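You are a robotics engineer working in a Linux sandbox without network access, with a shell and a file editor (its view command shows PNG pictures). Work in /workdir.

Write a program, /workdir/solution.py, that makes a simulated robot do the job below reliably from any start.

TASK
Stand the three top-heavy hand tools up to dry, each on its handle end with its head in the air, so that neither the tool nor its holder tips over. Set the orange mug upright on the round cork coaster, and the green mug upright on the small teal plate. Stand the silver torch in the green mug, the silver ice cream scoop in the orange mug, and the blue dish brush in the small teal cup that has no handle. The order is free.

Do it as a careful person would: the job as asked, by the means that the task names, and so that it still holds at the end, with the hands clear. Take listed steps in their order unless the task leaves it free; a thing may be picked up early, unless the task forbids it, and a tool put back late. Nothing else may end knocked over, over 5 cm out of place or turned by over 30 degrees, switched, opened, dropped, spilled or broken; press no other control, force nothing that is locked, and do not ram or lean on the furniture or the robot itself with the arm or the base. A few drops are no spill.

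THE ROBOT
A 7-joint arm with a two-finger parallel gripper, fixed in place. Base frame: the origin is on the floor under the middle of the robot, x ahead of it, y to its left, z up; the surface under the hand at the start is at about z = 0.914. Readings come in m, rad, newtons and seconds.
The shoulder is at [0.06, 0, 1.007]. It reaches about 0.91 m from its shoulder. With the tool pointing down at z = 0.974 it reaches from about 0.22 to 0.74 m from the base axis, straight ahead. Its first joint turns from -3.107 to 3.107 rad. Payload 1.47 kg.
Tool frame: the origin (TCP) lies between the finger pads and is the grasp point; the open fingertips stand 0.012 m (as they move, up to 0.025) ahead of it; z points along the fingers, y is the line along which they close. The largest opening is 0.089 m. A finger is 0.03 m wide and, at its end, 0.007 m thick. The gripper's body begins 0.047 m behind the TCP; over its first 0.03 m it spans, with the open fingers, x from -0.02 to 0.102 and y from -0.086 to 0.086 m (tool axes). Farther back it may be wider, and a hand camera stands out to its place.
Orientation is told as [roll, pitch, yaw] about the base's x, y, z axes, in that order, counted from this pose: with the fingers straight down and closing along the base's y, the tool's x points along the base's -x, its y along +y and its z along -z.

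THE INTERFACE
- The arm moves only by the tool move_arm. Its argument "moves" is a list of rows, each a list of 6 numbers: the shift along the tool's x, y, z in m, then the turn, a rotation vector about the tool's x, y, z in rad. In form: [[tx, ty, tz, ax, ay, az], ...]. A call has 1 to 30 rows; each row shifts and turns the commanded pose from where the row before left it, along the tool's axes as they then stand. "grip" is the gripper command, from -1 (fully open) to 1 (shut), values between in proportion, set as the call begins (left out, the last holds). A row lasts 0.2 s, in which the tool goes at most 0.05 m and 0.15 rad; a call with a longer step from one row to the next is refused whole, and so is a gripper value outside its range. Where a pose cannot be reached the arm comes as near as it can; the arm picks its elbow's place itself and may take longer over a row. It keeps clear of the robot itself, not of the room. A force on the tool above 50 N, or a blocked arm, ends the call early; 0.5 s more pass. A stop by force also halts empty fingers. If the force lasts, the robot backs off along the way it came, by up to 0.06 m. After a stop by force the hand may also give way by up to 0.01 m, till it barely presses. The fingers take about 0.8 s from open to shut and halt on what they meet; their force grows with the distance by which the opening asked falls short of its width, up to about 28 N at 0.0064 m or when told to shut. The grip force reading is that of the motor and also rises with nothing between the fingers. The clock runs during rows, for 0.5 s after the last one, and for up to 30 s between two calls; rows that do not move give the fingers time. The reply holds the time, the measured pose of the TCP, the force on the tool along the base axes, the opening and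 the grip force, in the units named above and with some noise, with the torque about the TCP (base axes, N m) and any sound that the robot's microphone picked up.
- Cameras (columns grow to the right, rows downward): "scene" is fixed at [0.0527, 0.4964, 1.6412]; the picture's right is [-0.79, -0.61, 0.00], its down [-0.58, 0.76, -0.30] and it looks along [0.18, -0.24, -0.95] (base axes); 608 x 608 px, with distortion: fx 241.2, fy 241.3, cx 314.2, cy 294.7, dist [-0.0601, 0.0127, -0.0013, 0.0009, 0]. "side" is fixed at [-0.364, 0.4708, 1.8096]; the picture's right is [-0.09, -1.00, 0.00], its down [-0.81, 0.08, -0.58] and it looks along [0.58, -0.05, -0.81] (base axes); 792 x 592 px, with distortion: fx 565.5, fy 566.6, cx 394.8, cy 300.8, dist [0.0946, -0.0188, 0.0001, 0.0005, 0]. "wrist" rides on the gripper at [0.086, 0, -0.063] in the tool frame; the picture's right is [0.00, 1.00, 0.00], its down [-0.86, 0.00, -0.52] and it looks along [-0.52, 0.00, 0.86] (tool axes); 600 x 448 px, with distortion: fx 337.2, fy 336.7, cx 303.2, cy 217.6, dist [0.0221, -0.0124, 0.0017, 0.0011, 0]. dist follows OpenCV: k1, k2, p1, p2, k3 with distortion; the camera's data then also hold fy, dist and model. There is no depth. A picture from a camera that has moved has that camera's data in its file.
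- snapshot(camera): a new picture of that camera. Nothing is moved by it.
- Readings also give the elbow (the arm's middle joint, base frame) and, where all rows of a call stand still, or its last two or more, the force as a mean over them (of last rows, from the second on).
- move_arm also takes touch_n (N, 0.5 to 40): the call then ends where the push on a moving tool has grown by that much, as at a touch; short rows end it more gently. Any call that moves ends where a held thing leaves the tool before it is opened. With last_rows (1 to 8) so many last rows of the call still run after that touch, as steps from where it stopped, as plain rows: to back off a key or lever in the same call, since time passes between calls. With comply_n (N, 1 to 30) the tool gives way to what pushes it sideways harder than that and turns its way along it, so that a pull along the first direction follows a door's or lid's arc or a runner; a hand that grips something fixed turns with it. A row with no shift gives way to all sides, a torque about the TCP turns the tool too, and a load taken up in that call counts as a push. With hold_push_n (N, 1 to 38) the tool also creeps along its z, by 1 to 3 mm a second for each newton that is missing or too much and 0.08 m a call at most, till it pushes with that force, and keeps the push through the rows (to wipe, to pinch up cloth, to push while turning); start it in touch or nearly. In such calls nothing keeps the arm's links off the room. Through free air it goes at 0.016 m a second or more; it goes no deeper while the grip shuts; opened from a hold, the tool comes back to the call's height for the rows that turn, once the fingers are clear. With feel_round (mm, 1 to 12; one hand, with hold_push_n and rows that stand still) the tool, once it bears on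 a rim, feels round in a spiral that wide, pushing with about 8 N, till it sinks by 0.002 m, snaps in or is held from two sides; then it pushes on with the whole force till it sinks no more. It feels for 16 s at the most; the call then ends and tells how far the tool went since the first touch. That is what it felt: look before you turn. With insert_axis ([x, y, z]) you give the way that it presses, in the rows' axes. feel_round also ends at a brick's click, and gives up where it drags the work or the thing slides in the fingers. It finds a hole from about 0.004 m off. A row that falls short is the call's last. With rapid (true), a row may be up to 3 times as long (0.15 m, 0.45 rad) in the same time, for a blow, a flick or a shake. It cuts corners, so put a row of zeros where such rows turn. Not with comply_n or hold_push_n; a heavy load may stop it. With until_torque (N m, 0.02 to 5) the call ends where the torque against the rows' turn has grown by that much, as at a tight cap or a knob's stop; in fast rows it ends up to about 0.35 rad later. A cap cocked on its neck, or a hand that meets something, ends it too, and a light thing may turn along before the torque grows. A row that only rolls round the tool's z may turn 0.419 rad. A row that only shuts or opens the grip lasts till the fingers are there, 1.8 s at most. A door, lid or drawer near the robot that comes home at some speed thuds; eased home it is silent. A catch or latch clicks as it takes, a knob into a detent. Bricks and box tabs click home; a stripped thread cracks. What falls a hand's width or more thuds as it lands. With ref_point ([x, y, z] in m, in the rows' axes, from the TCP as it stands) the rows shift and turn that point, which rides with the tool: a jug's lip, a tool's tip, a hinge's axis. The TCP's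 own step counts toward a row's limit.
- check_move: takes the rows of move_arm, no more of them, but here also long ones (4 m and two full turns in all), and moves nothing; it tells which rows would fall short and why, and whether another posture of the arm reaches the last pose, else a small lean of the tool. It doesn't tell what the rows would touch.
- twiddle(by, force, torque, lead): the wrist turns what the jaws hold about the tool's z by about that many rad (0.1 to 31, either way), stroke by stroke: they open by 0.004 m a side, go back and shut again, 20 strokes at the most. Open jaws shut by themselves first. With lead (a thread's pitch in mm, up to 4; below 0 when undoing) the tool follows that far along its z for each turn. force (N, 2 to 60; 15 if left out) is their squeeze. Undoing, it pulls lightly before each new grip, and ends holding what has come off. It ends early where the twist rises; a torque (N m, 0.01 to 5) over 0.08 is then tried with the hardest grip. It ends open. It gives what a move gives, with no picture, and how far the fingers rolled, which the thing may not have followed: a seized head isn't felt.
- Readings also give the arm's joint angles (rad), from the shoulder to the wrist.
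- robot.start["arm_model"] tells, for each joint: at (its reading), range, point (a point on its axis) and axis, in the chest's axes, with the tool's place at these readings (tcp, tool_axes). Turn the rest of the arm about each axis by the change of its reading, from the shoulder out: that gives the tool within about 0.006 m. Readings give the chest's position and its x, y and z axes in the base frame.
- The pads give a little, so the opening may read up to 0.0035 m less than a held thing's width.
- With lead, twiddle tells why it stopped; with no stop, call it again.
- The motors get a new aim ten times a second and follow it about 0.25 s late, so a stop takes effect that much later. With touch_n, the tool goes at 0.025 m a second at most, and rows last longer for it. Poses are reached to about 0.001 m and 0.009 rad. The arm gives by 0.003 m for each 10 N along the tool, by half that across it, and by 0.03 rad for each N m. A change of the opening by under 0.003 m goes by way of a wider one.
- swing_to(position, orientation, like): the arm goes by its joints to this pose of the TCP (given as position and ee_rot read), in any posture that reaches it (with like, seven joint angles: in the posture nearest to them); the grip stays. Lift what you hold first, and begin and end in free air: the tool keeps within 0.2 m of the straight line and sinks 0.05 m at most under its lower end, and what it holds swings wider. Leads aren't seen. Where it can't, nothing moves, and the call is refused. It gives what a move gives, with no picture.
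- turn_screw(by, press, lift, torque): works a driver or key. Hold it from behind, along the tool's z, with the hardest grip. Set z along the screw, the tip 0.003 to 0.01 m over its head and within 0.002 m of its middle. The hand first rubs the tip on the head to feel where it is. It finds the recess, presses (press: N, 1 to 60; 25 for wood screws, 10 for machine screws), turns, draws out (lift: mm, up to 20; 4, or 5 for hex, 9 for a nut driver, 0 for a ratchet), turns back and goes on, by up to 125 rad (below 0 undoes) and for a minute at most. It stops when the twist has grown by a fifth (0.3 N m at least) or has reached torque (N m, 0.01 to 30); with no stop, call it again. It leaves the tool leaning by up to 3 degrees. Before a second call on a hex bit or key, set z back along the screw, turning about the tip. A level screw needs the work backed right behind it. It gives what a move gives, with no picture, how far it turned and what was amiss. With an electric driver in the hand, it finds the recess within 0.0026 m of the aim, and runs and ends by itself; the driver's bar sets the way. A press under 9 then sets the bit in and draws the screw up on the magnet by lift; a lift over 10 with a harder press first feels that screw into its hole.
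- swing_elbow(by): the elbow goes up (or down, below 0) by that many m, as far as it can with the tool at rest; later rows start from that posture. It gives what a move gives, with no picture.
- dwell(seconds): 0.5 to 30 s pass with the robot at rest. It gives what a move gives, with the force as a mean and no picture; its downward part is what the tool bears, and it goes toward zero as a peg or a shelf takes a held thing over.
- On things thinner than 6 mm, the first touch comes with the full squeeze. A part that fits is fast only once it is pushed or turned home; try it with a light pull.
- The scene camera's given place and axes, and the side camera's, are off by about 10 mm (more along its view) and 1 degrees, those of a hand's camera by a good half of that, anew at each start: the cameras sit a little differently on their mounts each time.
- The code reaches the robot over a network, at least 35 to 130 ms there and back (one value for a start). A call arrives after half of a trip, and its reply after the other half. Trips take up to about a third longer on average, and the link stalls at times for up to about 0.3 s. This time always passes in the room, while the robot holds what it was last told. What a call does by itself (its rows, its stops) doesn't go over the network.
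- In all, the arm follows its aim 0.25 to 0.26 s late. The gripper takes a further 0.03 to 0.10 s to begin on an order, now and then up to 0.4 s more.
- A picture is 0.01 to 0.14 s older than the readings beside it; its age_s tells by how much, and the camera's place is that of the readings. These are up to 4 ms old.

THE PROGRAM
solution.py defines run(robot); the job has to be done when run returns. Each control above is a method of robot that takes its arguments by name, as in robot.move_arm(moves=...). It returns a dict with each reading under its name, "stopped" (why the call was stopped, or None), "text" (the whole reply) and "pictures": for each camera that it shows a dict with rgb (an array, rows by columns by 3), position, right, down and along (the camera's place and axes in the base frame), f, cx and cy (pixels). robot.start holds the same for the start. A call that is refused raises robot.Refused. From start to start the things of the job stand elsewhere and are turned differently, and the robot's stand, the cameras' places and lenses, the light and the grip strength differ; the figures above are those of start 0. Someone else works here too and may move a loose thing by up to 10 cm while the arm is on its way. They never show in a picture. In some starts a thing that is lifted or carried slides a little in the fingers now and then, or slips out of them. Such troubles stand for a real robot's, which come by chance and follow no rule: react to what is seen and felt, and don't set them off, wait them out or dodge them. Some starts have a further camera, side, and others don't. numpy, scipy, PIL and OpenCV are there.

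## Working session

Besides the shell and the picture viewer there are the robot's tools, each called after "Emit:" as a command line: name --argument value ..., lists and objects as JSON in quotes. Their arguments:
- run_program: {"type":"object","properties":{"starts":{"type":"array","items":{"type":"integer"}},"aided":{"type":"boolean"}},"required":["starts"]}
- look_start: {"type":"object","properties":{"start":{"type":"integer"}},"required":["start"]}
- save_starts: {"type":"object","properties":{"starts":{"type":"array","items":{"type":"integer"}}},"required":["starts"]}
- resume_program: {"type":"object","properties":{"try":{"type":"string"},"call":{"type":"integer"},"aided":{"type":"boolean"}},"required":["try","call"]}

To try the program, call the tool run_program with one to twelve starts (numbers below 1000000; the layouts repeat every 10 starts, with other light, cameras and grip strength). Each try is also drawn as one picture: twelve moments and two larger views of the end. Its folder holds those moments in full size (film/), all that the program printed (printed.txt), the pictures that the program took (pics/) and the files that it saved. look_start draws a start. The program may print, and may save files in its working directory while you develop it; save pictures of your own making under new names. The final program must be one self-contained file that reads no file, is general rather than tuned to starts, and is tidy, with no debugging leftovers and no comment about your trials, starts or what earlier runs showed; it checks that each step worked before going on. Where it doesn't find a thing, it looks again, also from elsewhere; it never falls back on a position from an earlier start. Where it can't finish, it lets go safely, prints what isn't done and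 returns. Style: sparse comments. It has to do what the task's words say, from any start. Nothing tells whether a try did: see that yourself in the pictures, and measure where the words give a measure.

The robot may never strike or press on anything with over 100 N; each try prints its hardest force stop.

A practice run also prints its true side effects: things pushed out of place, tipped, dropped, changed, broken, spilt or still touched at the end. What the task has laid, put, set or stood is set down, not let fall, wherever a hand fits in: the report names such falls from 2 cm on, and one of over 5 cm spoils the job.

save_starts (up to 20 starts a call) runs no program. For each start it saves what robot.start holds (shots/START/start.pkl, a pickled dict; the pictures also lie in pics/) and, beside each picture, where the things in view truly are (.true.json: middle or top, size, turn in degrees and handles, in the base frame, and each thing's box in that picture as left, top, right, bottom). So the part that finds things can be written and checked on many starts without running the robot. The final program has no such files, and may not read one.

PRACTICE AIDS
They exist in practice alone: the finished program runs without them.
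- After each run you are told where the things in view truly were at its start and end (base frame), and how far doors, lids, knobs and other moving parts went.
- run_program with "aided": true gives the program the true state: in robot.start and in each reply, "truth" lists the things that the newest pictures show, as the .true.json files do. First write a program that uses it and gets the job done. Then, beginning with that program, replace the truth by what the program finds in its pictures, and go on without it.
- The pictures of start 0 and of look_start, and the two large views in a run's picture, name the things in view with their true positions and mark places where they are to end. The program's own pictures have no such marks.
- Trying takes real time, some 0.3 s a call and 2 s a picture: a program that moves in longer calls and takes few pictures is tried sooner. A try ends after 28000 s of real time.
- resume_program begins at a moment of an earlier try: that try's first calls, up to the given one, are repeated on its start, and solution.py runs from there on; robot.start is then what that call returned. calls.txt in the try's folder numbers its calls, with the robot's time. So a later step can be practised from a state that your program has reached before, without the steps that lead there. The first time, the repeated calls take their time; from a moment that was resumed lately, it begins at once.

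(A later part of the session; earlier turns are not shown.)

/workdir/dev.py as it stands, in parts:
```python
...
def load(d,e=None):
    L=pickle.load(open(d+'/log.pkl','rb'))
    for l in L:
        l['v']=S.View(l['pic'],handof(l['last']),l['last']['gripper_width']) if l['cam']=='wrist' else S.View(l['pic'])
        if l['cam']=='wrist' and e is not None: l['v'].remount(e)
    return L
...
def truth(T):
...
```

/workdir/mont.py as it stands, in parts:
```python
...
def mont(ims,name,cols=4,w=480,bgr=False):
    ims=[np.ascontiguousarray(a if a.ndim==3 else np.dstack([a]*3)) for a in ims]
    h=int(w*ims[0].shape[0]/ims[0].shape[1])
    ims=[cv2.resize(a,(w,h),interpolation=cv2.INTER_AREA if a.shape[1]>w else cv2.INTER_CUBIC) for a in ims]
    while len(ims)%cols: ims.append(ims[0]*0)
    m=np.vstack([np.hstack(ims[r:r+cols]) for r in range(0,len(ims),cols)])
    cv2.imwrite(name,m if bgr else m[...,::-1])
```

View /workdir/v/a.png

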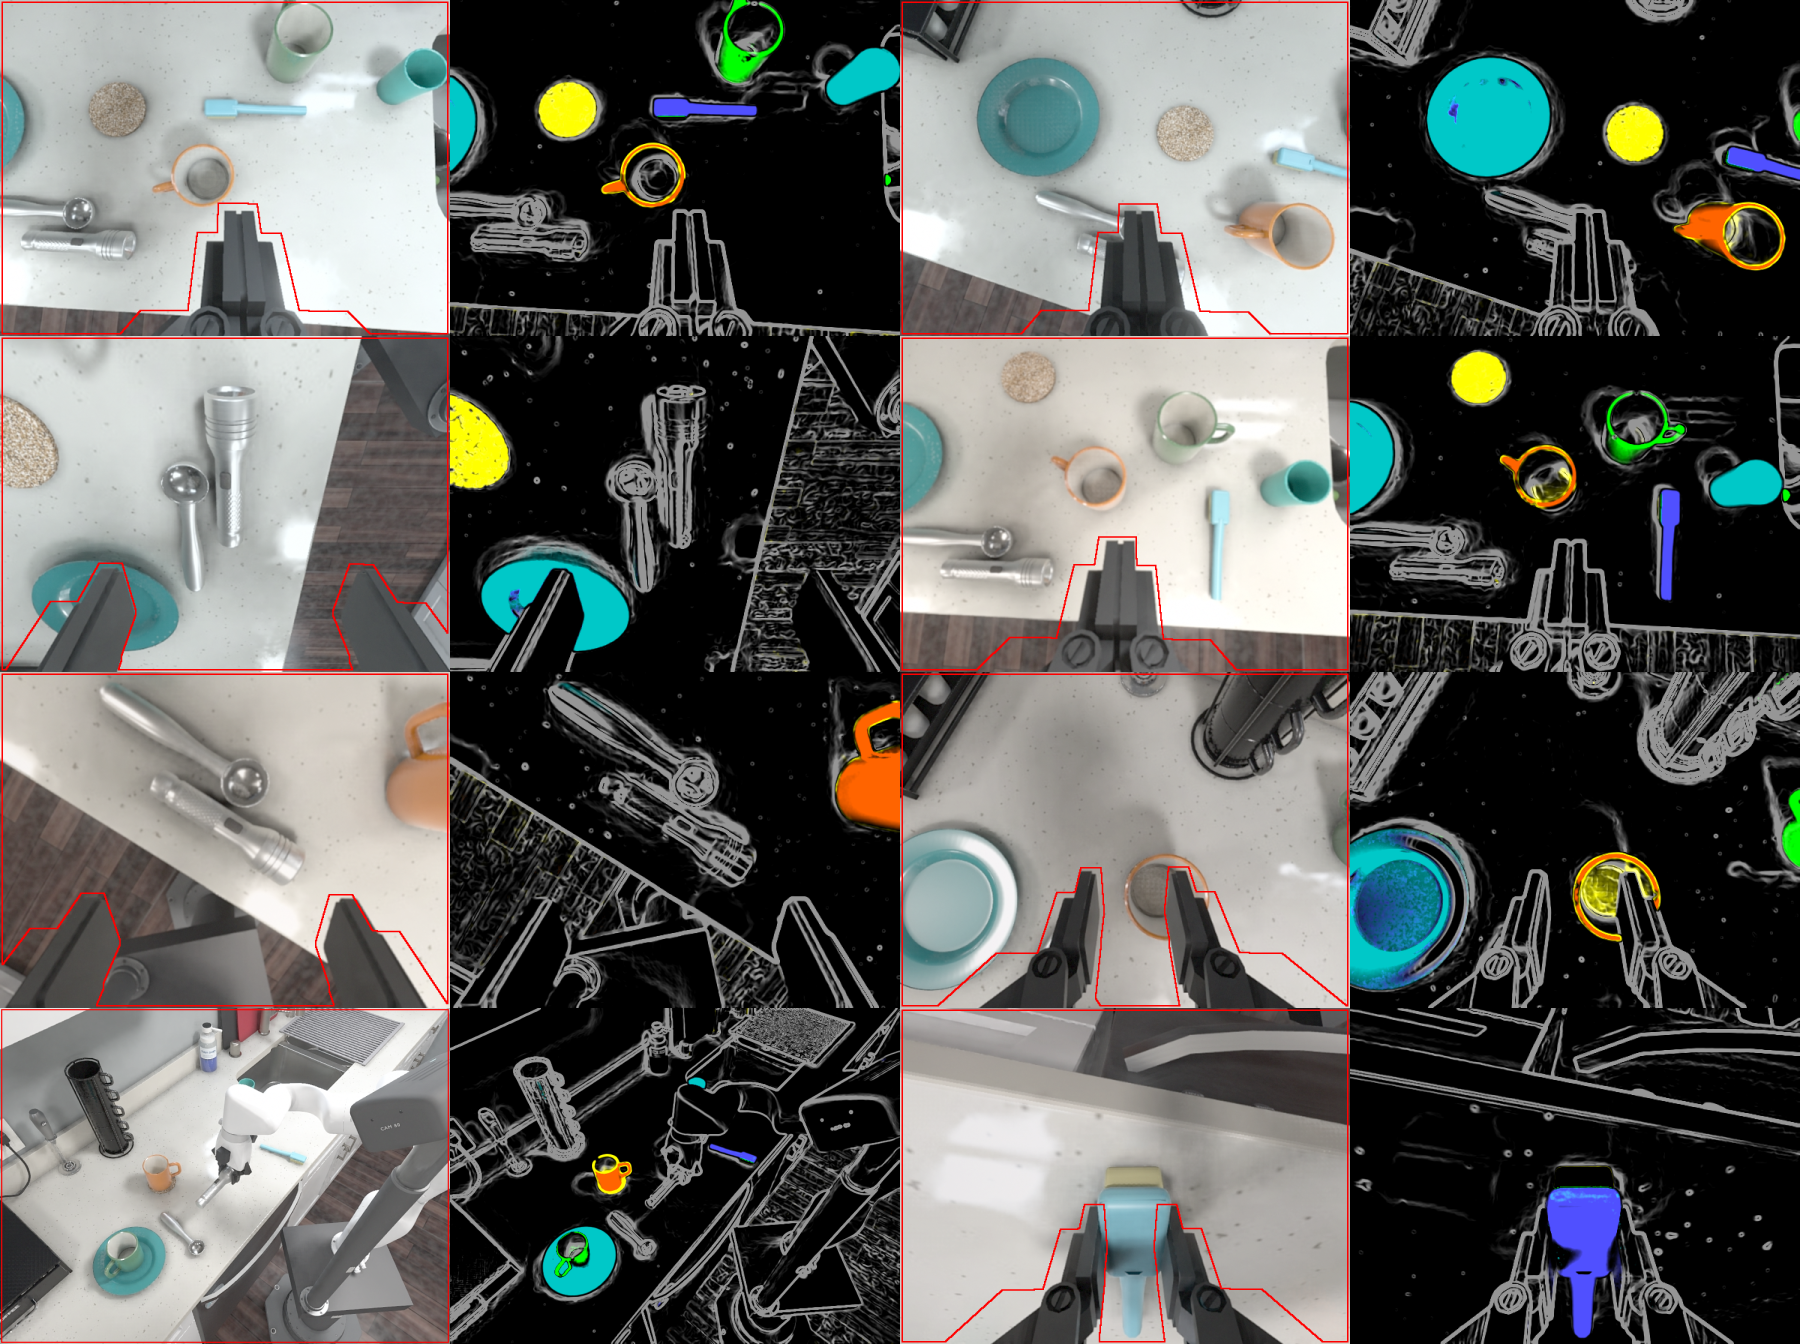

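```bash
cd /workdir; ls; ls src runs shots v 2>/dev/null | head -100; cat src/10_base.py
```

```text
E.pkl
cam0.py
col.py
dev.py
dump.py
mont.py
pics
runs
shots
shp.py
shp2.py
solution.py
src
start0
t1.py
tri.py
v
runs:
002_start0
003_start0
003_start1
003_start2
003_start3
003_start4
003_start5
003_start6
003_start7
003_start8
003_start9
004_start0

shots:
0
1
10
11
12
13
14
15
16
17
18
19
2
3
4
5
6
7
8
9

src:
10_base.py
20_camera.py

v:
a.png
b.png
m_scene0.png
m_scene1.png
m_side0.png
m_side1.png
m_wrist0.png
m_wrist1.png
"""Put two mugs on their mats and stand a torch, a scoop and a brush in their holders."""
import itertools
from dataclasses import dataclass, replace

import cv2
import numpy as np
from scipy.ndimage import gaussian_filter1d
from scipy.optimize import least_squares
from scipy.spatial.transform import Rotation

TOP = 0.914
UP = np.array([0.0, 0.0, 1.0])
SHOULDER = np.array([0.06, 0.0, 1.007])
FINGERS_DOWN = np.diag([-1.0, 1.0, -1.0])
WIDEST = 0.089

ORANGE, GREEN, CUP = "orange mug", "green mug", "teal cup"
COASTER, PLATE = "cork coaster", "teal plate"
TORCH, SCOOP, BRUSH = "torch", "ice cream scoop", "dish brush"
MUGS, TOOLS = (ORANGE, GREEN), (TORCH, SCOOP, BRUSH)
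GOAL = {ORANGE: COASTER, GREEN: PLATE, BRUSH: CUP, SCOOP: ORANGE, TORCH: GREEN}


# ---------------------------------------------------------------- geometry

def wrap(angle):
    return (angle + np.pi) % (2 * np.pi) - np.pi


def toward(angle):
    return np.array([np.cos(angle), np.sin(angle), 0.0])


def azimuth(p):
    return np.arctan2(p[1] - SHOULDER[1], p[0] - SHOULDER[0])


def radius(p):
    return np.hypot(p[0] - SHOULDER[0], p[1] - SHOULDER[1])


def polar(angle, r, z):
    return np.r_[SHOULDER[:2] + r * toward(angle)[:2], z]


def apart(a, b):
    return np.hypot(a[0] - b[0], a[1] - b[1])


def frame(p, yaw=0.0, rise=0.0, roll=0.0):
    """Pose at p whose x axis points along yaw and climbs by rise."""
    T = np.eye(4)
    T[:3, :3] = Rotation.from_euler("xyz", [roll, -rise, yaw]).as_matrix()
    T[:3, 3] = p
    return T


def hand_pose(p, heading, tilt):
    """Tool pose with the camera on the side of heading and the fingers tilted that way."""
    return frame(p, heading, tilt, np.pi)


def heading_of(T):
    return np.arctan2(T[0, 1], -T[1, 1])


def tilt_of(T):
    return np.arctan2(T[:3, 2] @ toward(heading_of(T)), -T[2, 2])


def yaw_of(T):
    return np.arctan2(T[1, 0], T[0, 0])


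def shifted(T, by):
    T = T.copy()
    T[:3, 3] += by
    return T


def carry(T, points):
    return points @ T[:3, :3].T + T[:3, 3]


def ramp(x, low, high):
    return np.clip((x - low) / (high - low), 0, 1)


def disc(r, z, x=0.0):
    a = np.linspace(0, 2 * np.pi, 48, endpoint=False)
    return np.c_[x + r * np.cos(a), r * np.sin(a), np.full(48, z)]


def tube(*stations):
    """Circles round the x axis, each given as (x, radius) or (x, radius, z of its middle)."""
    return np.vstack([disc(r, x)[:, ::-1] + [0, 0, sum(z)] for x, r, *z in stations])


def box(xs, ys, zs):
    return np.array(list(itertools.product(xs, ys, zs)), float)


def beads(*stations, step=0.008):
    """Spheres (x, y, z, radius) strung along a line through the stations."""
    rows = np.array(stations, float)
    return np.vstack([np.linspace(a, b, int(np.linalg.norm((b - a)[:3]) / step) + 2)
                      for a, b in zip(rows, rows[1:])])


def fingertip(width):
    """How far the tips stand ahead of the TCP at this opening."""
    return 0.055 * np.sqrt(1 - ((width / 2 - 0.009) / 0.055) ** 2) - 0.030


# ---------------------------------------------------------------- the things

@dataclass(frozen=True)
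class Shape:
    """Tools have their origin at the handle end and x toward the head; the rest stand on theirs."""
    colour: str
    height: float          # of the outline seen from above
    parts: tuple = ()      # convex pieces
    rings: tuple = ()      # (circle, 1 if the colour lies inside it, else -1)
    radius: float = 0.0
    floor: float = 0.0     # height of the face that carries another thing
    spheres: np.ndarray = None
    rest: tuple = (0, 0)   # height of the handle end's middle and rise of the axis when lying


def mug_shape(colour):
    handle = beads((0.04, 0, 0.078, 0.006), (0.071, 0, 0.074, 0.007),
                   (0.071, 0, 0.03, 0.007), (0.04, 0, 0.022, 0.006))
    return Shape(colour, 0.095, rings=((disc(0.0365, 0.094), -1),), radius=0.04, floor=0.006, spheres=handle)


BOWL = np.vstack([disc(0.024 * np.cos(a), 0.007 - 0.024 * np.sin(a), 0.166) for a in np.linspace(0, 1.5, 8)])
SHAPES = {
    ORANGE: mug_shape("orange"),
    GREEN: mug_shape("green"),
    CUP: Shape("teal", 0.075, (np.vstack([disc(0.026, 0), disc(0.0312, 0.074)]),), radius=0.032, floor=0.004),
    PLATE: Shape("teal", 0.023, (disc(0.1, 0.023),), radius=0.1, floor=0.005),
    COASTER: Shape("cork", 0.007, (disc(0.0475, 0.005),), radius=0.048, floor=0.007),
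    TORCH: Shape("metal", 0.02,
                 (tube((0, 0.0135), (0.003, 0.015), (0.108, 0.015)),
                  tube((0.106, 0.015), (0.128, 0.022), (0.165, 0.022), (0.167, 0.0205))),
                 spheres=beads((0.013, 0, 0, 0.016), (0.1, 0, 0, 0.016), (0.13, 0, 0, 0.022), (0.149, 0, 0, 0.023)),
                 rest=(0.015, 0.052)),
    SCOOP: Shape("metal", 0.017,
                 (tube((0, 0.003), (0.004, 0.009), (0.012, 0.0125), (0.05, 0.013), (0.07, 0.0122), (0.095, 0.009)),
                  tube((0.09, 0.009), (0.118, 0.008)), tube((0.114, 0.008), (0.146, 0.009)), BOWL),
                 rings=((disc(0.0235, 0.007, 0.166), 1),),
                 spheres=np.vstack([beads((0.012, 0, 0, 0.013), (0.065, 0, 0, 0.013), (0.1, 0, 0, 0.009),
                                          (0.14, 0, 0, 0.009)),
                                    np.c_[disc(0.012, -0.003, 0.166)[::6], np.full(8, 0.013)]]),
                 rest=(0.0125, 0.028)),
    BRUSH: Shape("blue", 0.016,
                 (tube((0, 0.007), (0.072, 0.007, 0.003)), tube((0.068, 0.007, 0.003), (0.12, 0.007, 0.012)),
                  np.vstack([box((0.116, 0.17), (-0.011, 0.011), (0.01, 0.017)),
                             box((0.119, 0.167), (-0.014, 0.014), (0.01, 0.017)),
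                             box((0.119, 0.167), (-0.011, 0.011), (0.007, 0.02))])),
                 spheres=beads((0.006, 0, 0, 0.007), (0.07, 0, 0.003, 0.007), (0.112, 0, 0.011, 0.007),
                               (0.128, 0, 0.008, 0.015), (0.158, 0, 0.008, 0.016)),
                 rest=(0.007, 0.0)),
}
```

```bash
cd /workdir; cat src/20_camera.py; cat dev.py; cat mont.py; cat runs/004_start0/solution.py
```

```text
# ---------------------------------------------------------------- pictures

def plane_grid(centre, half, step, z):
    ticks = np.arange(-round(half / step), round(half / step) + 1) * step
    x, y = np.meshgrid(centre[0] + ticks, centre[1] + ticks)
    return np.dstack([x, y, np.full(x.shape, z)])


def lookup(image, uv):
    uv = uv.astype(np.float32)
    return cv2.remap(image, uv[..., 0], uv[..., 1], cv2.INTER_LINEAR)


def blur(image, sigma):
    return cv2.GaussianBlur(image, (0, 0), sigma)


def square(n):
    return np.ones((n, n), np.uint8)


class View:
    """A picture with its camera, and for the wrist camera the hand's pose and opening."""

    def __init__(self, picture, hand=None, width=0.0):
        self.rgb = np.ascontiguousarray(picture["rgb"][..., :3])
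        self.size = self.rgb.shape[:2]
        self.hand, self.width = hand, width
        self.K = np.array([[picture["f"], 0, picture["cx"]],
                           [0, picture.get("fy", picture["f"]), picture["cy"]], [0, 0, 1.0]])
        self.dist = np.array(picture.get("dist", np.zeros(5)), float)
        axes = np.stack([picture["right"], picture["down"], picture["along"]], 1)
        self.given = np.array(picture["position"], float), Rotation.from_matrix(axes).as_matrix()
        self.layers = {}
        self.remount(np.zeros(6))

    def remount(self, error):
        p, R = self.given
        self.p, self.R = p + R @ error[:3], R @ Rotation.from_rotvec(error[3:]).as_matrix()
        self.layers.pop("clear", None)

    def project(self, points):
        c = (points - self.p) @ self.R
        x, y = (c[..., i] / np.maximum(c[..., 2], 1e-3) for i in (0, 1))
        k1, k2, p1, p2, k3 = self.dist
        r = np.minimum(x * x + y * y, 3.5)
        gain = 1 + r * (k1 + r * (k2 + r * k3))
        u = x * gain + 2 * p1 * x * y + p2 * (r + 2 * x * x) * (r < 3.5)
        v = y * gain + 2 * p2 * x * y + p1 * (r + 2 * y * y) * (r < 3.5)
        return np.clip(np.stack([u, v], -1) * self.K.diagonal()[:2] + self.K[:2, 2], -3000, 3000)

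    def rays(self, uv):
        xy = cv2.undistortPoints(np.array(uv, float).reshape(-1, 1, 2), self.K, self.dist)[:, 0]
        return np.c_[xy, np.ones(len(xy))]

    def hit(self, rays, z=TOP):
        d = rays @ self.R.T
        return self.p + d * ((z - self.p[2]) / np.minimum(d[:, 2], -0.05))[:, None]

    def middle(self):
        return self.hit(np.array([[0.0, 0.0, 1.0]]))[0]

    def sample(self, name, points):
        return lookup(self.layer(name), self.project(points))

    def layer(self, name):
        if name not in self.layers:
            self.layers[name] = LAYERS[name](self).astype(np.float32)
        return self.layers[name]


def balanced(view):
    """Colours divided by that of the counter."""
    pixels = view.rgb[::4, ::4].reshape(-1, 3).astype(float)
    high = pixels.max(1)
    pale = (high >= np.percentile(high, 45)) & (high < 248) & (np.ptp(pixels, axis=1) < 0.25 * high)
    return view.rgb / np.maximum(np.median(pixels[pale], 0) if pale.sum() > 200 else 180.0, 40.0)


def tone(view):
    """Hue in degrees, saturation and brightness."""
    colour = blur(view.layer("balanced"), 0.7)
    log = np.log(colour + 0.08)
    a, b = log[..., 0] - log[..., 1], log[..., 2] - log[..., 1]
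    return np.dstack([np.degrees(np.arctan2(b, a)) % 360, np.hypot(a, b), colour.mean(2)])


def tinted(hues, saturations, darkest):
    def layer(view):
        hue, saturation, value = cv2.split(view.layer("tone"))
        return (ramp(hue, hues[0] - 5, hues[0]) * ramp(hue, hues[1] + 5, hues[1])
                * ramp(saturation, *saturations) * ramp(value, 0.6 * darkest, darkest))
    return layer


def shade(view):
    return np.log(view.layer("balanced").mean(2) + 0.1)


def cork(view):
    log = np.log(blur(view.layer("balanced"), 1.3) + 0.08)
    a, b = log[..., 0] - log[..., 1], log[..., 2] - log[..., 1]
    grain = blur(np.abs(view.layer("shade") - cv2.medianBlur(view.layer("shade"), 5)), 2.5)
    return (ramp(a - b, 0.09, 0.2) * ramp(a - b, 0.6, 0.45) * ramp(a + b, -0.16, -0.08) * ramp(a + b, 0.12, 0.06)
            * ramp(log[..., 1], -1.3, -0.9) * ramp(grain, 0.006, 0.018))


def slope(view):
    """Brightness gradient with the counter's dark specks closed over."""
    even = blur(cv2.morphologyEx(view.layer("shade"), cv2.MORPH_CLOSE, square(3)), 0.8)
    return np.dstack([cv2.Sobel(even, -1, 1, 0), cv2.Sobel(even, -1, 0, 1)]) / 8


def metal(view):
    _, saturation, _ = cv2.split(view.layer("tone"))
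    even = blur(cv2.medianBlur(view.layer("shade"), 5), 0.7)
    busy = np.hypot(cv2.Sobel(even, -1, 1, 0), cv2.Sobel(even, -1, 0, 1)) / 8
    coloured = cv2.dilate(ramp(blur(saturation, 1), 0.12, 0.25), square(5))
    return ramp(busy, 0.01, 0.045) * (1 - coloured)


def bare(view):
    """Pale, even and without colour, like the counter."""
    _, saturation, value = (cv2.medianBlur(c, 5) for c in cv2.split(view.layer("tone")))
    return ramp(saturation, 0.16, 0.1) * ramp(value, 0.3, 0.45)


def specks(view):
    smooth = cv2.medianBlur(view.rgb, 11).astype(np.float32)
    level = smooth.mean(2)
    even = (level > 70) & (np.ptp(smooth, axis=2) < 0.25 * level)
    even &= cv2.morphologyEx(level, cv2.MORPH_GRADIENT, square(7)) < 14
    even = cv2.erode(even.astype(np.uint8), square(5), borderValue=0)
    fine = blur(view.layer("shade"), 0.7)
    return np.dstack([np.clip(blur(fine, 3) - fine, -0.15, 0.15) * even, even])


def clear(view):
    """1 where the fingers do not hide the view."""
    mask = np.ones(view.size, np.uint8)
    if view.hand is not None:
        half, tip = view.width / 2, fingertip(view.width)
        finger = (box((-0.014, 0.014), (half, half + 0.007), (tip - 0.05, tip)),
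                  box((-0.016, 0.016), (half, half + 0.014), (tip - 0.05, tip - 0.018)),
                  np.vstack([box((-0.018, 0.018), (half + 0.006, half + 0.026), (tip - 0.046,)),
                             box((-0.02, 0.02), (max(half - 0.02, 0), half + 0.042), (tip - 0.075,))]))
        for part, side in itertools.product(finger, (1, -1)):
            uv = view.project(carry(view.hand, part * [1, side, 1]))
            cv2.fillConvexPoly(mask, cv2.convexHull(uv.astype(np.int32)), 0)
    return cv2.erode(mask, square(7), borderValue=0)


LAYERS = {
    "balanced": balanced, "tone": tone, "shade": shade, "slope": slope, "specks": specks, "clear": clear,
    "bare": bare, "metal": metal, "cork": cork,
    "orange": tinted((303, 340), (0.18, 0.45), 0.15),
    "green": tinted((205, 245), (0.06, 0.2), 0.1),
    "teal": tinted((171, 192), (0.08, 0.4), 0.05),
    "blue": tinted((150, 168), (0.08, 0.28), 0.3),
}


def speck_pairs(a, b, reach):
    """Rays of two views that meet the same specks of the counter."""
    step, n, r = 0.001, 24, round(reach / 0.001)
    if apart(a.middle(), b.middle()) > 0.4:
        return None
    grid = plane_grid((a.middle() + b.middle()) / 2, 0.28, step, TOP)
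    A, B = a.sample("specks", grid), b.sample("specks", grid)
    pairs = []
    for i, j in itertools.product(range(n + r, len(grid) - n - r, 40), repeat=2):
        patch = np.s_[i - n:i + n + 1, j - n:j + n + 1]
        if min(A[patch][..., 1].mean(), B[patch][..., 1].mean()) < 0.85:
            continue
        around = B[i - n - r:i + n + r + 1, j - n - r:j + n + r + 1, 0]
        match = cv2.matchTemplate(around.copy(), A[patch][..., 0].copy(), cv2.TM_CCOEFF_NORMED)
        y, x = np.unravel_index(match.argmax(), match.shape)
        if match[y, x] > 0.5 and 0 < min(x, y) and max(x, y) < 2 * r:
            fine = [0.5 * (lo - hi) / (lo - 2 * mid + hi - 1e-9)
                    for lo, mid, hi in (match[y, x - 1:x + 2], match[y - 1:y + 2, x])]
            pairs.append((grid[i, j], grid[i, j] + step * np.array([x - r + fine[0], y - r + fine[1], 0])))
    if len(pairs) < 4:
        return None
    pairs = np.array(pairs)
    return a, b, a.rays(a.project(pairs[:, 0])), b.rays(b.project(pairs[:, 1]))


def calibrate(views):
    """The wrist camera's error on its mount, from the counter seen in overlapping pictures."""
    error = np.zeros(6)

    def misfit(e):
        for view in views:
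            view.remount(e)
        gaps = [(a.hit(ra) - b.hit(rb))[:, :2].ravel() / 0.0004 for a, b, ra, rb in matched]
        return np.concatenate(gaps + [e[:3] / 0.01, e[3:] / 0.02])

    for reach, loss in ((0.03, "soft_l1"), (0.006, "cauchy")):
        matched = [m for a, b in itertools.combinations(views, 2) if (m := speck_pairs(a, b, reach))]
        error = least_squares(misfit, error, loss=loss, x_scale=0.01).x
        misfit(error)
    return error
import glob, pickle, types, sys, time, numpy as np, cv2
from mont import mont
def build(extra=''):
    return ''.join(open(f).read() for f in sorted(glob.glob('/workdir/src/*.py')))
S=types.ModuleType('S'); sys.modules['S']=S; exec(compile(build(),'S','exec'),S.__dict__)
def handof(last):
    T=np.eye(4); T[:3,:3]=S.Rotation.from_euler('xyz',last['ee_rot']).as_matrix()@S.FINGERS_DOWN; T[:3,3]=last['position']; return T
def load(d,e=None):
    L=pickle.load(open(d+'/log.pkl','rb'))
    for l in L:
        l['v']=S.View(l['pic'],handof(l['last']),l['last']['gripper_width']) if l['cam']=='wrist' else S.View(l['pic'])
        if l['cam']=='wrist' and e is not None: l['v'].remount(e)
    return L
NM={'cork coaster':S.COASTER,'side plate':S.PLATE,'torch':S.TORCH,'dish brush':S.BRUSH,'ice cream scoop':S.SCOOP,'brush cup':S.CUP}
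def truth(T):
    out={}; m=0
    for t in T:
        if t['name']=='brush cup' and 'top' in t: out[S.CUP]=S.frame(np.r_[t['top'][:2],t['top'][2]-0.004]); continue
        if 'centre' not in t or 'size' not in t: continue
        c=np.array(t['centre']); y=np.radians(t['yaw']); h=S.toward(y)
        if t['name']=='mug':
            out[S.MUGS[m]]=S.frame(np.r_[(c-0.0188*h)[:2],t['foot_top_z'][0]],y); m+=1
        elif t['name'] in NM and t['name']!='brush cup':
            n=NM[t['name']]
            if n in S.TOOLS:
                z,r=S.SHAPES[n].rest; out[n]=S.frame(np.r_[(c-h*t['size'][0]/2)[:2],t['foot_top_z'][0]+z],y,r)
            else: out[n]=S.frame(np.r_[c[:2],t['foot_top_z'][0]])
    return out
import cv2, numpy as np
def mont(ims,name,cols=4,w=480,bgr=False):
    ims=[np.ascontiguousarray(a if a.ndim==3 else np.dstack([a]*3)) for a in ims]
    h=int(w*ims[0].shape[0]/ims[0].shape[1])
    ims=[cv2.resize(a,(w,h),interpolation=cv2.INTER_AREA if a.shape[1]>w else cv2.INTER_CUBIC) for a in ims]
    while len(ims)%cols: ims.append(ims[0]*0)
    m=np.vstack([np.hstack(ims[r:r+cols]) for r in range(0,len(ims),cols)])
    cv2.imwrite(name,m if bgr else m[...,::-1])
import pickle, numpy as np
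from scipy.spatial.transform import Rotation as Rot
R0=np.diag([-1.,1,-1]); SH=np.array([0.06,0,1.007]); UP=np.array([0,0,1.])
def wrap(a): return (a+np.pi)%(2*np.pi)-np.pi
def axes(psi,th):
    h=np.array([np.cos(psi),np.sin(psi),0]); x=h*np.cos(th)+UP*np.sin(th); z=h*np.sin(th)-UP*np.cos(th)
    return np.stack([x,np.cross(z,x),z],1)
def az(p): return np.arctan2(p[1]-SH[1],p[0]-SH[0])
class B:
    def __init__(s,robot):
        s.r=robot; s.last=robot.start; s.log=[]; s.truth={}
        s.upd(robot.start)
    def upd(s,r):
        if 'truth' in r: s.truth=r['truth']
    def pose(s):
        return np.array(s.last['position']), Rot.from_euler('xyz',s.last['ee_rot']).as_matrix()@R0
    def par(s):
        p,R=s.pose(); psi=np.arctan2(R[0,1],-R[1,1]); h=np.array([np.cos(psi),np.sin(psi),0])
        return np.array([az(p),np.hypot(*(p-SH)[:2]),p[2],wrap(psi-az(p)),np.arctan2(R[:,2]@h,-R[2,2])])
    def follow(s,poses,**k):
        p,R=s.pose(); rows=[]
        for q,Q in poses:
            rv=Rot.from_matrix(R.T@Q).as_rotvec(); n=int(max(np.linalg.norm(q-p)/0.04,np.linalg.norm(rv)/0.13))+1
            d=(q-p)/n
            for i in range(n):
                rows.append(list(R.T@d)+list(rv/n)); R=R@Rot.from_rotvec(rv/n).as_matrix()
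            p=q
        rows+= [[0]*6]*2
        for i in range(0,len(rows),30):
            s.last=s.r.move_arm(moves=[[float(v) for v in r] for r in rows[i:i+30]],**k)
            if s.last['stopped'] or any('reach' in a for a in s.last): P('STOP',{k:v for k,v in s.last.items() if k not in('text','pictures','truth','chest axes','chest position')}); break
    def go(s,p,psi,th,**k):
        a=s.par(); b=np.array([az(p),np.hypot(*(p-SH)[:2]),p[2],wrap(psi-az(p)),th])
        n=int(max(abs(b[0]-a[0])*0.6/0.04,abs(b[3]-a[3]+b[0]-a[0])/0.12,1))+1
        PP=[]
        for t in np.linspace(0,1,n+1)[1:]:
            c=a+(b-a)*t; PP.append((np.array([SH[0]+c[1]*np.cos(c[0]),c[1]*np.sin(c[0]),c[2]]),axes(c[0]+c[3],c[4])))
        s.follow(PP,**k)
    def snap(s,tag,cam='wrist'):
        r=s.r.snapshot(camera=cam); pic=r['pictures'][cam]; s.upd(r)
        s.log.append(dict(tag=tag,cam=cam,pic=pic,truth=r.get('truth'),last={k:v for k,v in s.last.items() if k not in('pictures',)}))
        P(tag,s.last['position'],s.last['joint angles'],s.last['gripper_width'],s.last['grip_force'],[(t['name'],t['centre'],t['yaw'],t['tilt'],t['foot_top_z']) for t in r['truth'] if t['name']==s.cur and 'centre' in t])

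F=open('log.txt','w')
def P(*a): print(*a,file=F,flush=True)
def H(a): return np.array([np.cos(a),np.sin(a),0])
def G(w): return float(1-2*w/0.089)
def run(robot):
    b=B(robot); T=[t for t in robot.start['truth'] if 'centre' in t and 'size' in t]
    get=lambda n:[t for t in T if t['name']==n]
    def grip(g): b.last=robot.move_arm(moves=[[0]*6],grip=g)
    def line(p,R,**k): b.follow([(p,R)],**k); P('  err',((np.array(b.last['position'])-p)*1000).round(1))
    def weigh():
        r=robot.dwell(seconds=2); P('  F',r['mean force'],np.mean([robot.move_arm(moves=[[0]*6])['ft_torque'] for i in range(5)],0).round(3))
    p,R=b.pose(); a=az(p)
    b.last=robot.swing_to(position=[SH[0]+0.34*np.cos(a),0.34*np.sin(a),1.23],orientation=[0,0.6,float(wrap(a-np.pi))],like=[a,-0.5,0,2,0,1.2,0])
    weigh()
    hold={}
    for m,t,dz,nm in zip(get('mug'),(get('cork coaster')[0],get('side plate')[0]),(0.007,0.005),('ice cream scoop','torch')):
        b.cur='mug'
        y=np.radians(m['yaw']); c=np.array(m['centre'])-0.0185*H(y); c[2]=1.009; psi=az(c); th=0.7
        sd=-np.sign(np.sin(y-psi)); R=axes(psi,th)
        p=c+sd*0.038*H(psi+np.pi/2)+np.array([0,0,-0.008])-0.003*H(psi)
        b.go(p+UP*0.12,psi,th,grip=G(0.035)); line(p+UP*0.05,R); line(p,R,touch_n=6); b.snap('at mug'); grip(1); b.snap('shut')
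        line(p+UP*0.12,R); b.snap('lifted'); b.snap('lifted','side'); weigh()
        d=np.array(t['centre']); d[2]=1.009+dz; psi=az(d); R=axes(psi,th)
        q=d+sd*0.038*H(psi+np.pi/2)+np.array([0,0,-0.008])-0.003*H(psi)
        b.go(np.r_[(p[:2]+q[:2])*0.4,q[2]+0.12],az((p+q)/2),th); b.go(q+UP*0.12,psi,th); line(q+UP*0.015,R); b.snap('above'); line(q-UP*0.01,R,touch_n=3); b.snap('down'); grip(G(0.035)); line(q+UP*0.15,R); b.snap('placed')
        hold[nm]=np.r_[d[:2],0.92+dz]
    hold['dish brush']=np.r_[get('brush cup')[0]['centre'][:2],0.918]
    for nm,foot,s,w,zt,zf,be,f in (('torch',0.0835,0.143,0.06,0.021,0.015,0.36,0.015),('dish brush',0.085,0.137,0.045,0.029,0.007,0.40,0.012),('ice cream scoop',0.095,0.122,0.035,0.028,0.013,0.36,0.008)):
        b.cur=nm; t=get(nm)[0]; psi=np.radians(t['yaw']); c=np.array(t['centre']); al=0.15
        ft=c-foot*H(psi); ft[2]=0.914+zf; p=ft+s*H(psi); p[2]=0.914+zt+0.002; R=axes(psi,-al)
        if nm=='torch': p[2]+=0.003
        b.go(p+UP*0.24,psi,-al,grip=G(w)); line(p+UP*0.05,R); line(p,R,touch_n=6); b.snap('at tool'); grip(1); b.snap('shut')
        p=b.pose()[0]; fl=R.T@(ft-p)
        line(p+UP*0.1,R); b.snap('lifted'); b.snap('lifted','side'); weigh(); line(p+UP*0.27,R)
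        d=hold[nm]; psi=az(d); th=np.pi/2-al-be; R=axes(psi,th)
        q=d+UP*0.12-R@fl
        b.go(q,psi,th); line(q,R); b.snap('above'); b.snap('above','side')
        q=d+UP*0.02-f*H(psi)-R@fl; line(q,R); line(q-UP*0.03,R,touch_n=2.5); b.snap('down'); b.snap('down','side')
        q=b.pose()[0]; grip(G(w)); b.snap('open'); b.snap('open','side'); line(q-R[:,2]*0.07,R); line(q-R[:,2]*0.07+UP*0.15,R);  b.snap('end'); b.snap('end','side')
    pickle.dump(b.log,open('log.pkl','wb'))
```

```bash
cd /workdir; cat > t1.py <<'EOF'
from dev import *
E=pickle.load(open('E.pkl','rb'))
L=load('runs/003_start3',E[3])
print([l['tag'] for l in L])
mont([l['pic']['rgb'] for l in L if l['cam']=='wrist'][:12],'v/a.png',cols=4,w=500)
for k,v in truth(L[0]['truth']).items(): print(k,v[:3,3].round(3))
print(L[0]['truth'])
EOF
python t1.py
```

```text
['survey0', 'survey1', 'survey2', 'survey3', 'fixed', 'top mug', 'top cork coaster', 'top mug', 'top side plate', 'hover torch', 'top torch', 'hover dish brush', 'top dish brush', 'top brush cup', 'hover ice cream scoop', 'top ice cream scoop']
orange mug [0.351 0.397 0.914]
cork coaster [0.305 0.533 0.914]
green mug [0.606 0.59  0.914]
teal plate [0.148 0.658 0.914]
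torch [0.172 0.307 0.929]
dish brush [0.594 0.07  0.918]
teal cup [0.61  0.216 0.914]
ice cream scoop [0.087 0.542 0.926]
[{'name': 'mug', 'centre': [0.338, 0.383, 0.962], 'size': [0.119, 0.08, 0.095], 'yaw': -134.0, 'tilt': 0, 'foot_top_z': [0.914, 1.009], 'handles': [[0.302, 0.345, 0.968]]}, {'name': 'cork coaster', 'centre': [0.305, 0.533, 0.917], 'size': [0.096, 0.096, 0.007], 'yaw': -39.0, 'tilt': 0, 'foot_top_z': [0.914, 0.921]}, {'name': 'mug', 'centre': [0.587, 0.587, 0.962], 'size': [0.119, 0.08, 0.095], 'yaw': -171.0, 'tilt': 0, 'foot_top_z': [0.914, 1.009], 'handles': [[0.535, 0.579, 0.968]]}, {'name': 'side plate', 'centre': [0.148, 0.658, 0.926], 'size': [0.2, 0.2, 0.024], 'yaw': -45.0, 'tilt': 0, 'foot_top_z': [0.914, 0.938]}, {'name': 'torch', 'centre': [0.235, 0.252, 0.936], 'size': [0.167, 0.044, 0.044], 'yaw': -41.0, 'tilt': 0, 'foot_top_z': [0.914, 0.958], 'handles': [[0.217, 0.267, 0.932]]}, {'name': 'mug', 'top': [0.605, 0.59, 0.92], 'size': [0.053, 0.053], 'yaw': -171.0}, {'name': 'dish brush', 'centre': [0.515, 0.1, 0.928], 'size': [0.17, 0.028, 0.029], 'yaw': 159.0, 'tilt': 1, 'foot_top_z': [0.911, 0.944]}, {'name': 'brush cup', 'top': [0.61, 0.216, 0.918], 'size': [0.038, 0.038], 'yaw': -24.0}, {'name': 'ice cream scoop', 'centre': [0.154, 0.475, 0.927], 'size': [0.19, 0.048, 0.026], 'yaw': -45.0, 'tilt': 0, 'foot_top_z': [0.914, 0.94], 'handles': [[0.124, 0.505, 0.927]]}, {'name': 'mug', 'top': [0.351, 0.397, 0.92], 'size': [0.053, 0.053], 'yaw': -134.0}, {'name': 'brush cup', 'centre': [0.61, 0.216, 0.952], 'size': [0.064, 0.061, 0.075], 'yaw': -24.0, 'tilt': 0, 'foot_top_z': [0.914, 0.989]}]
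```

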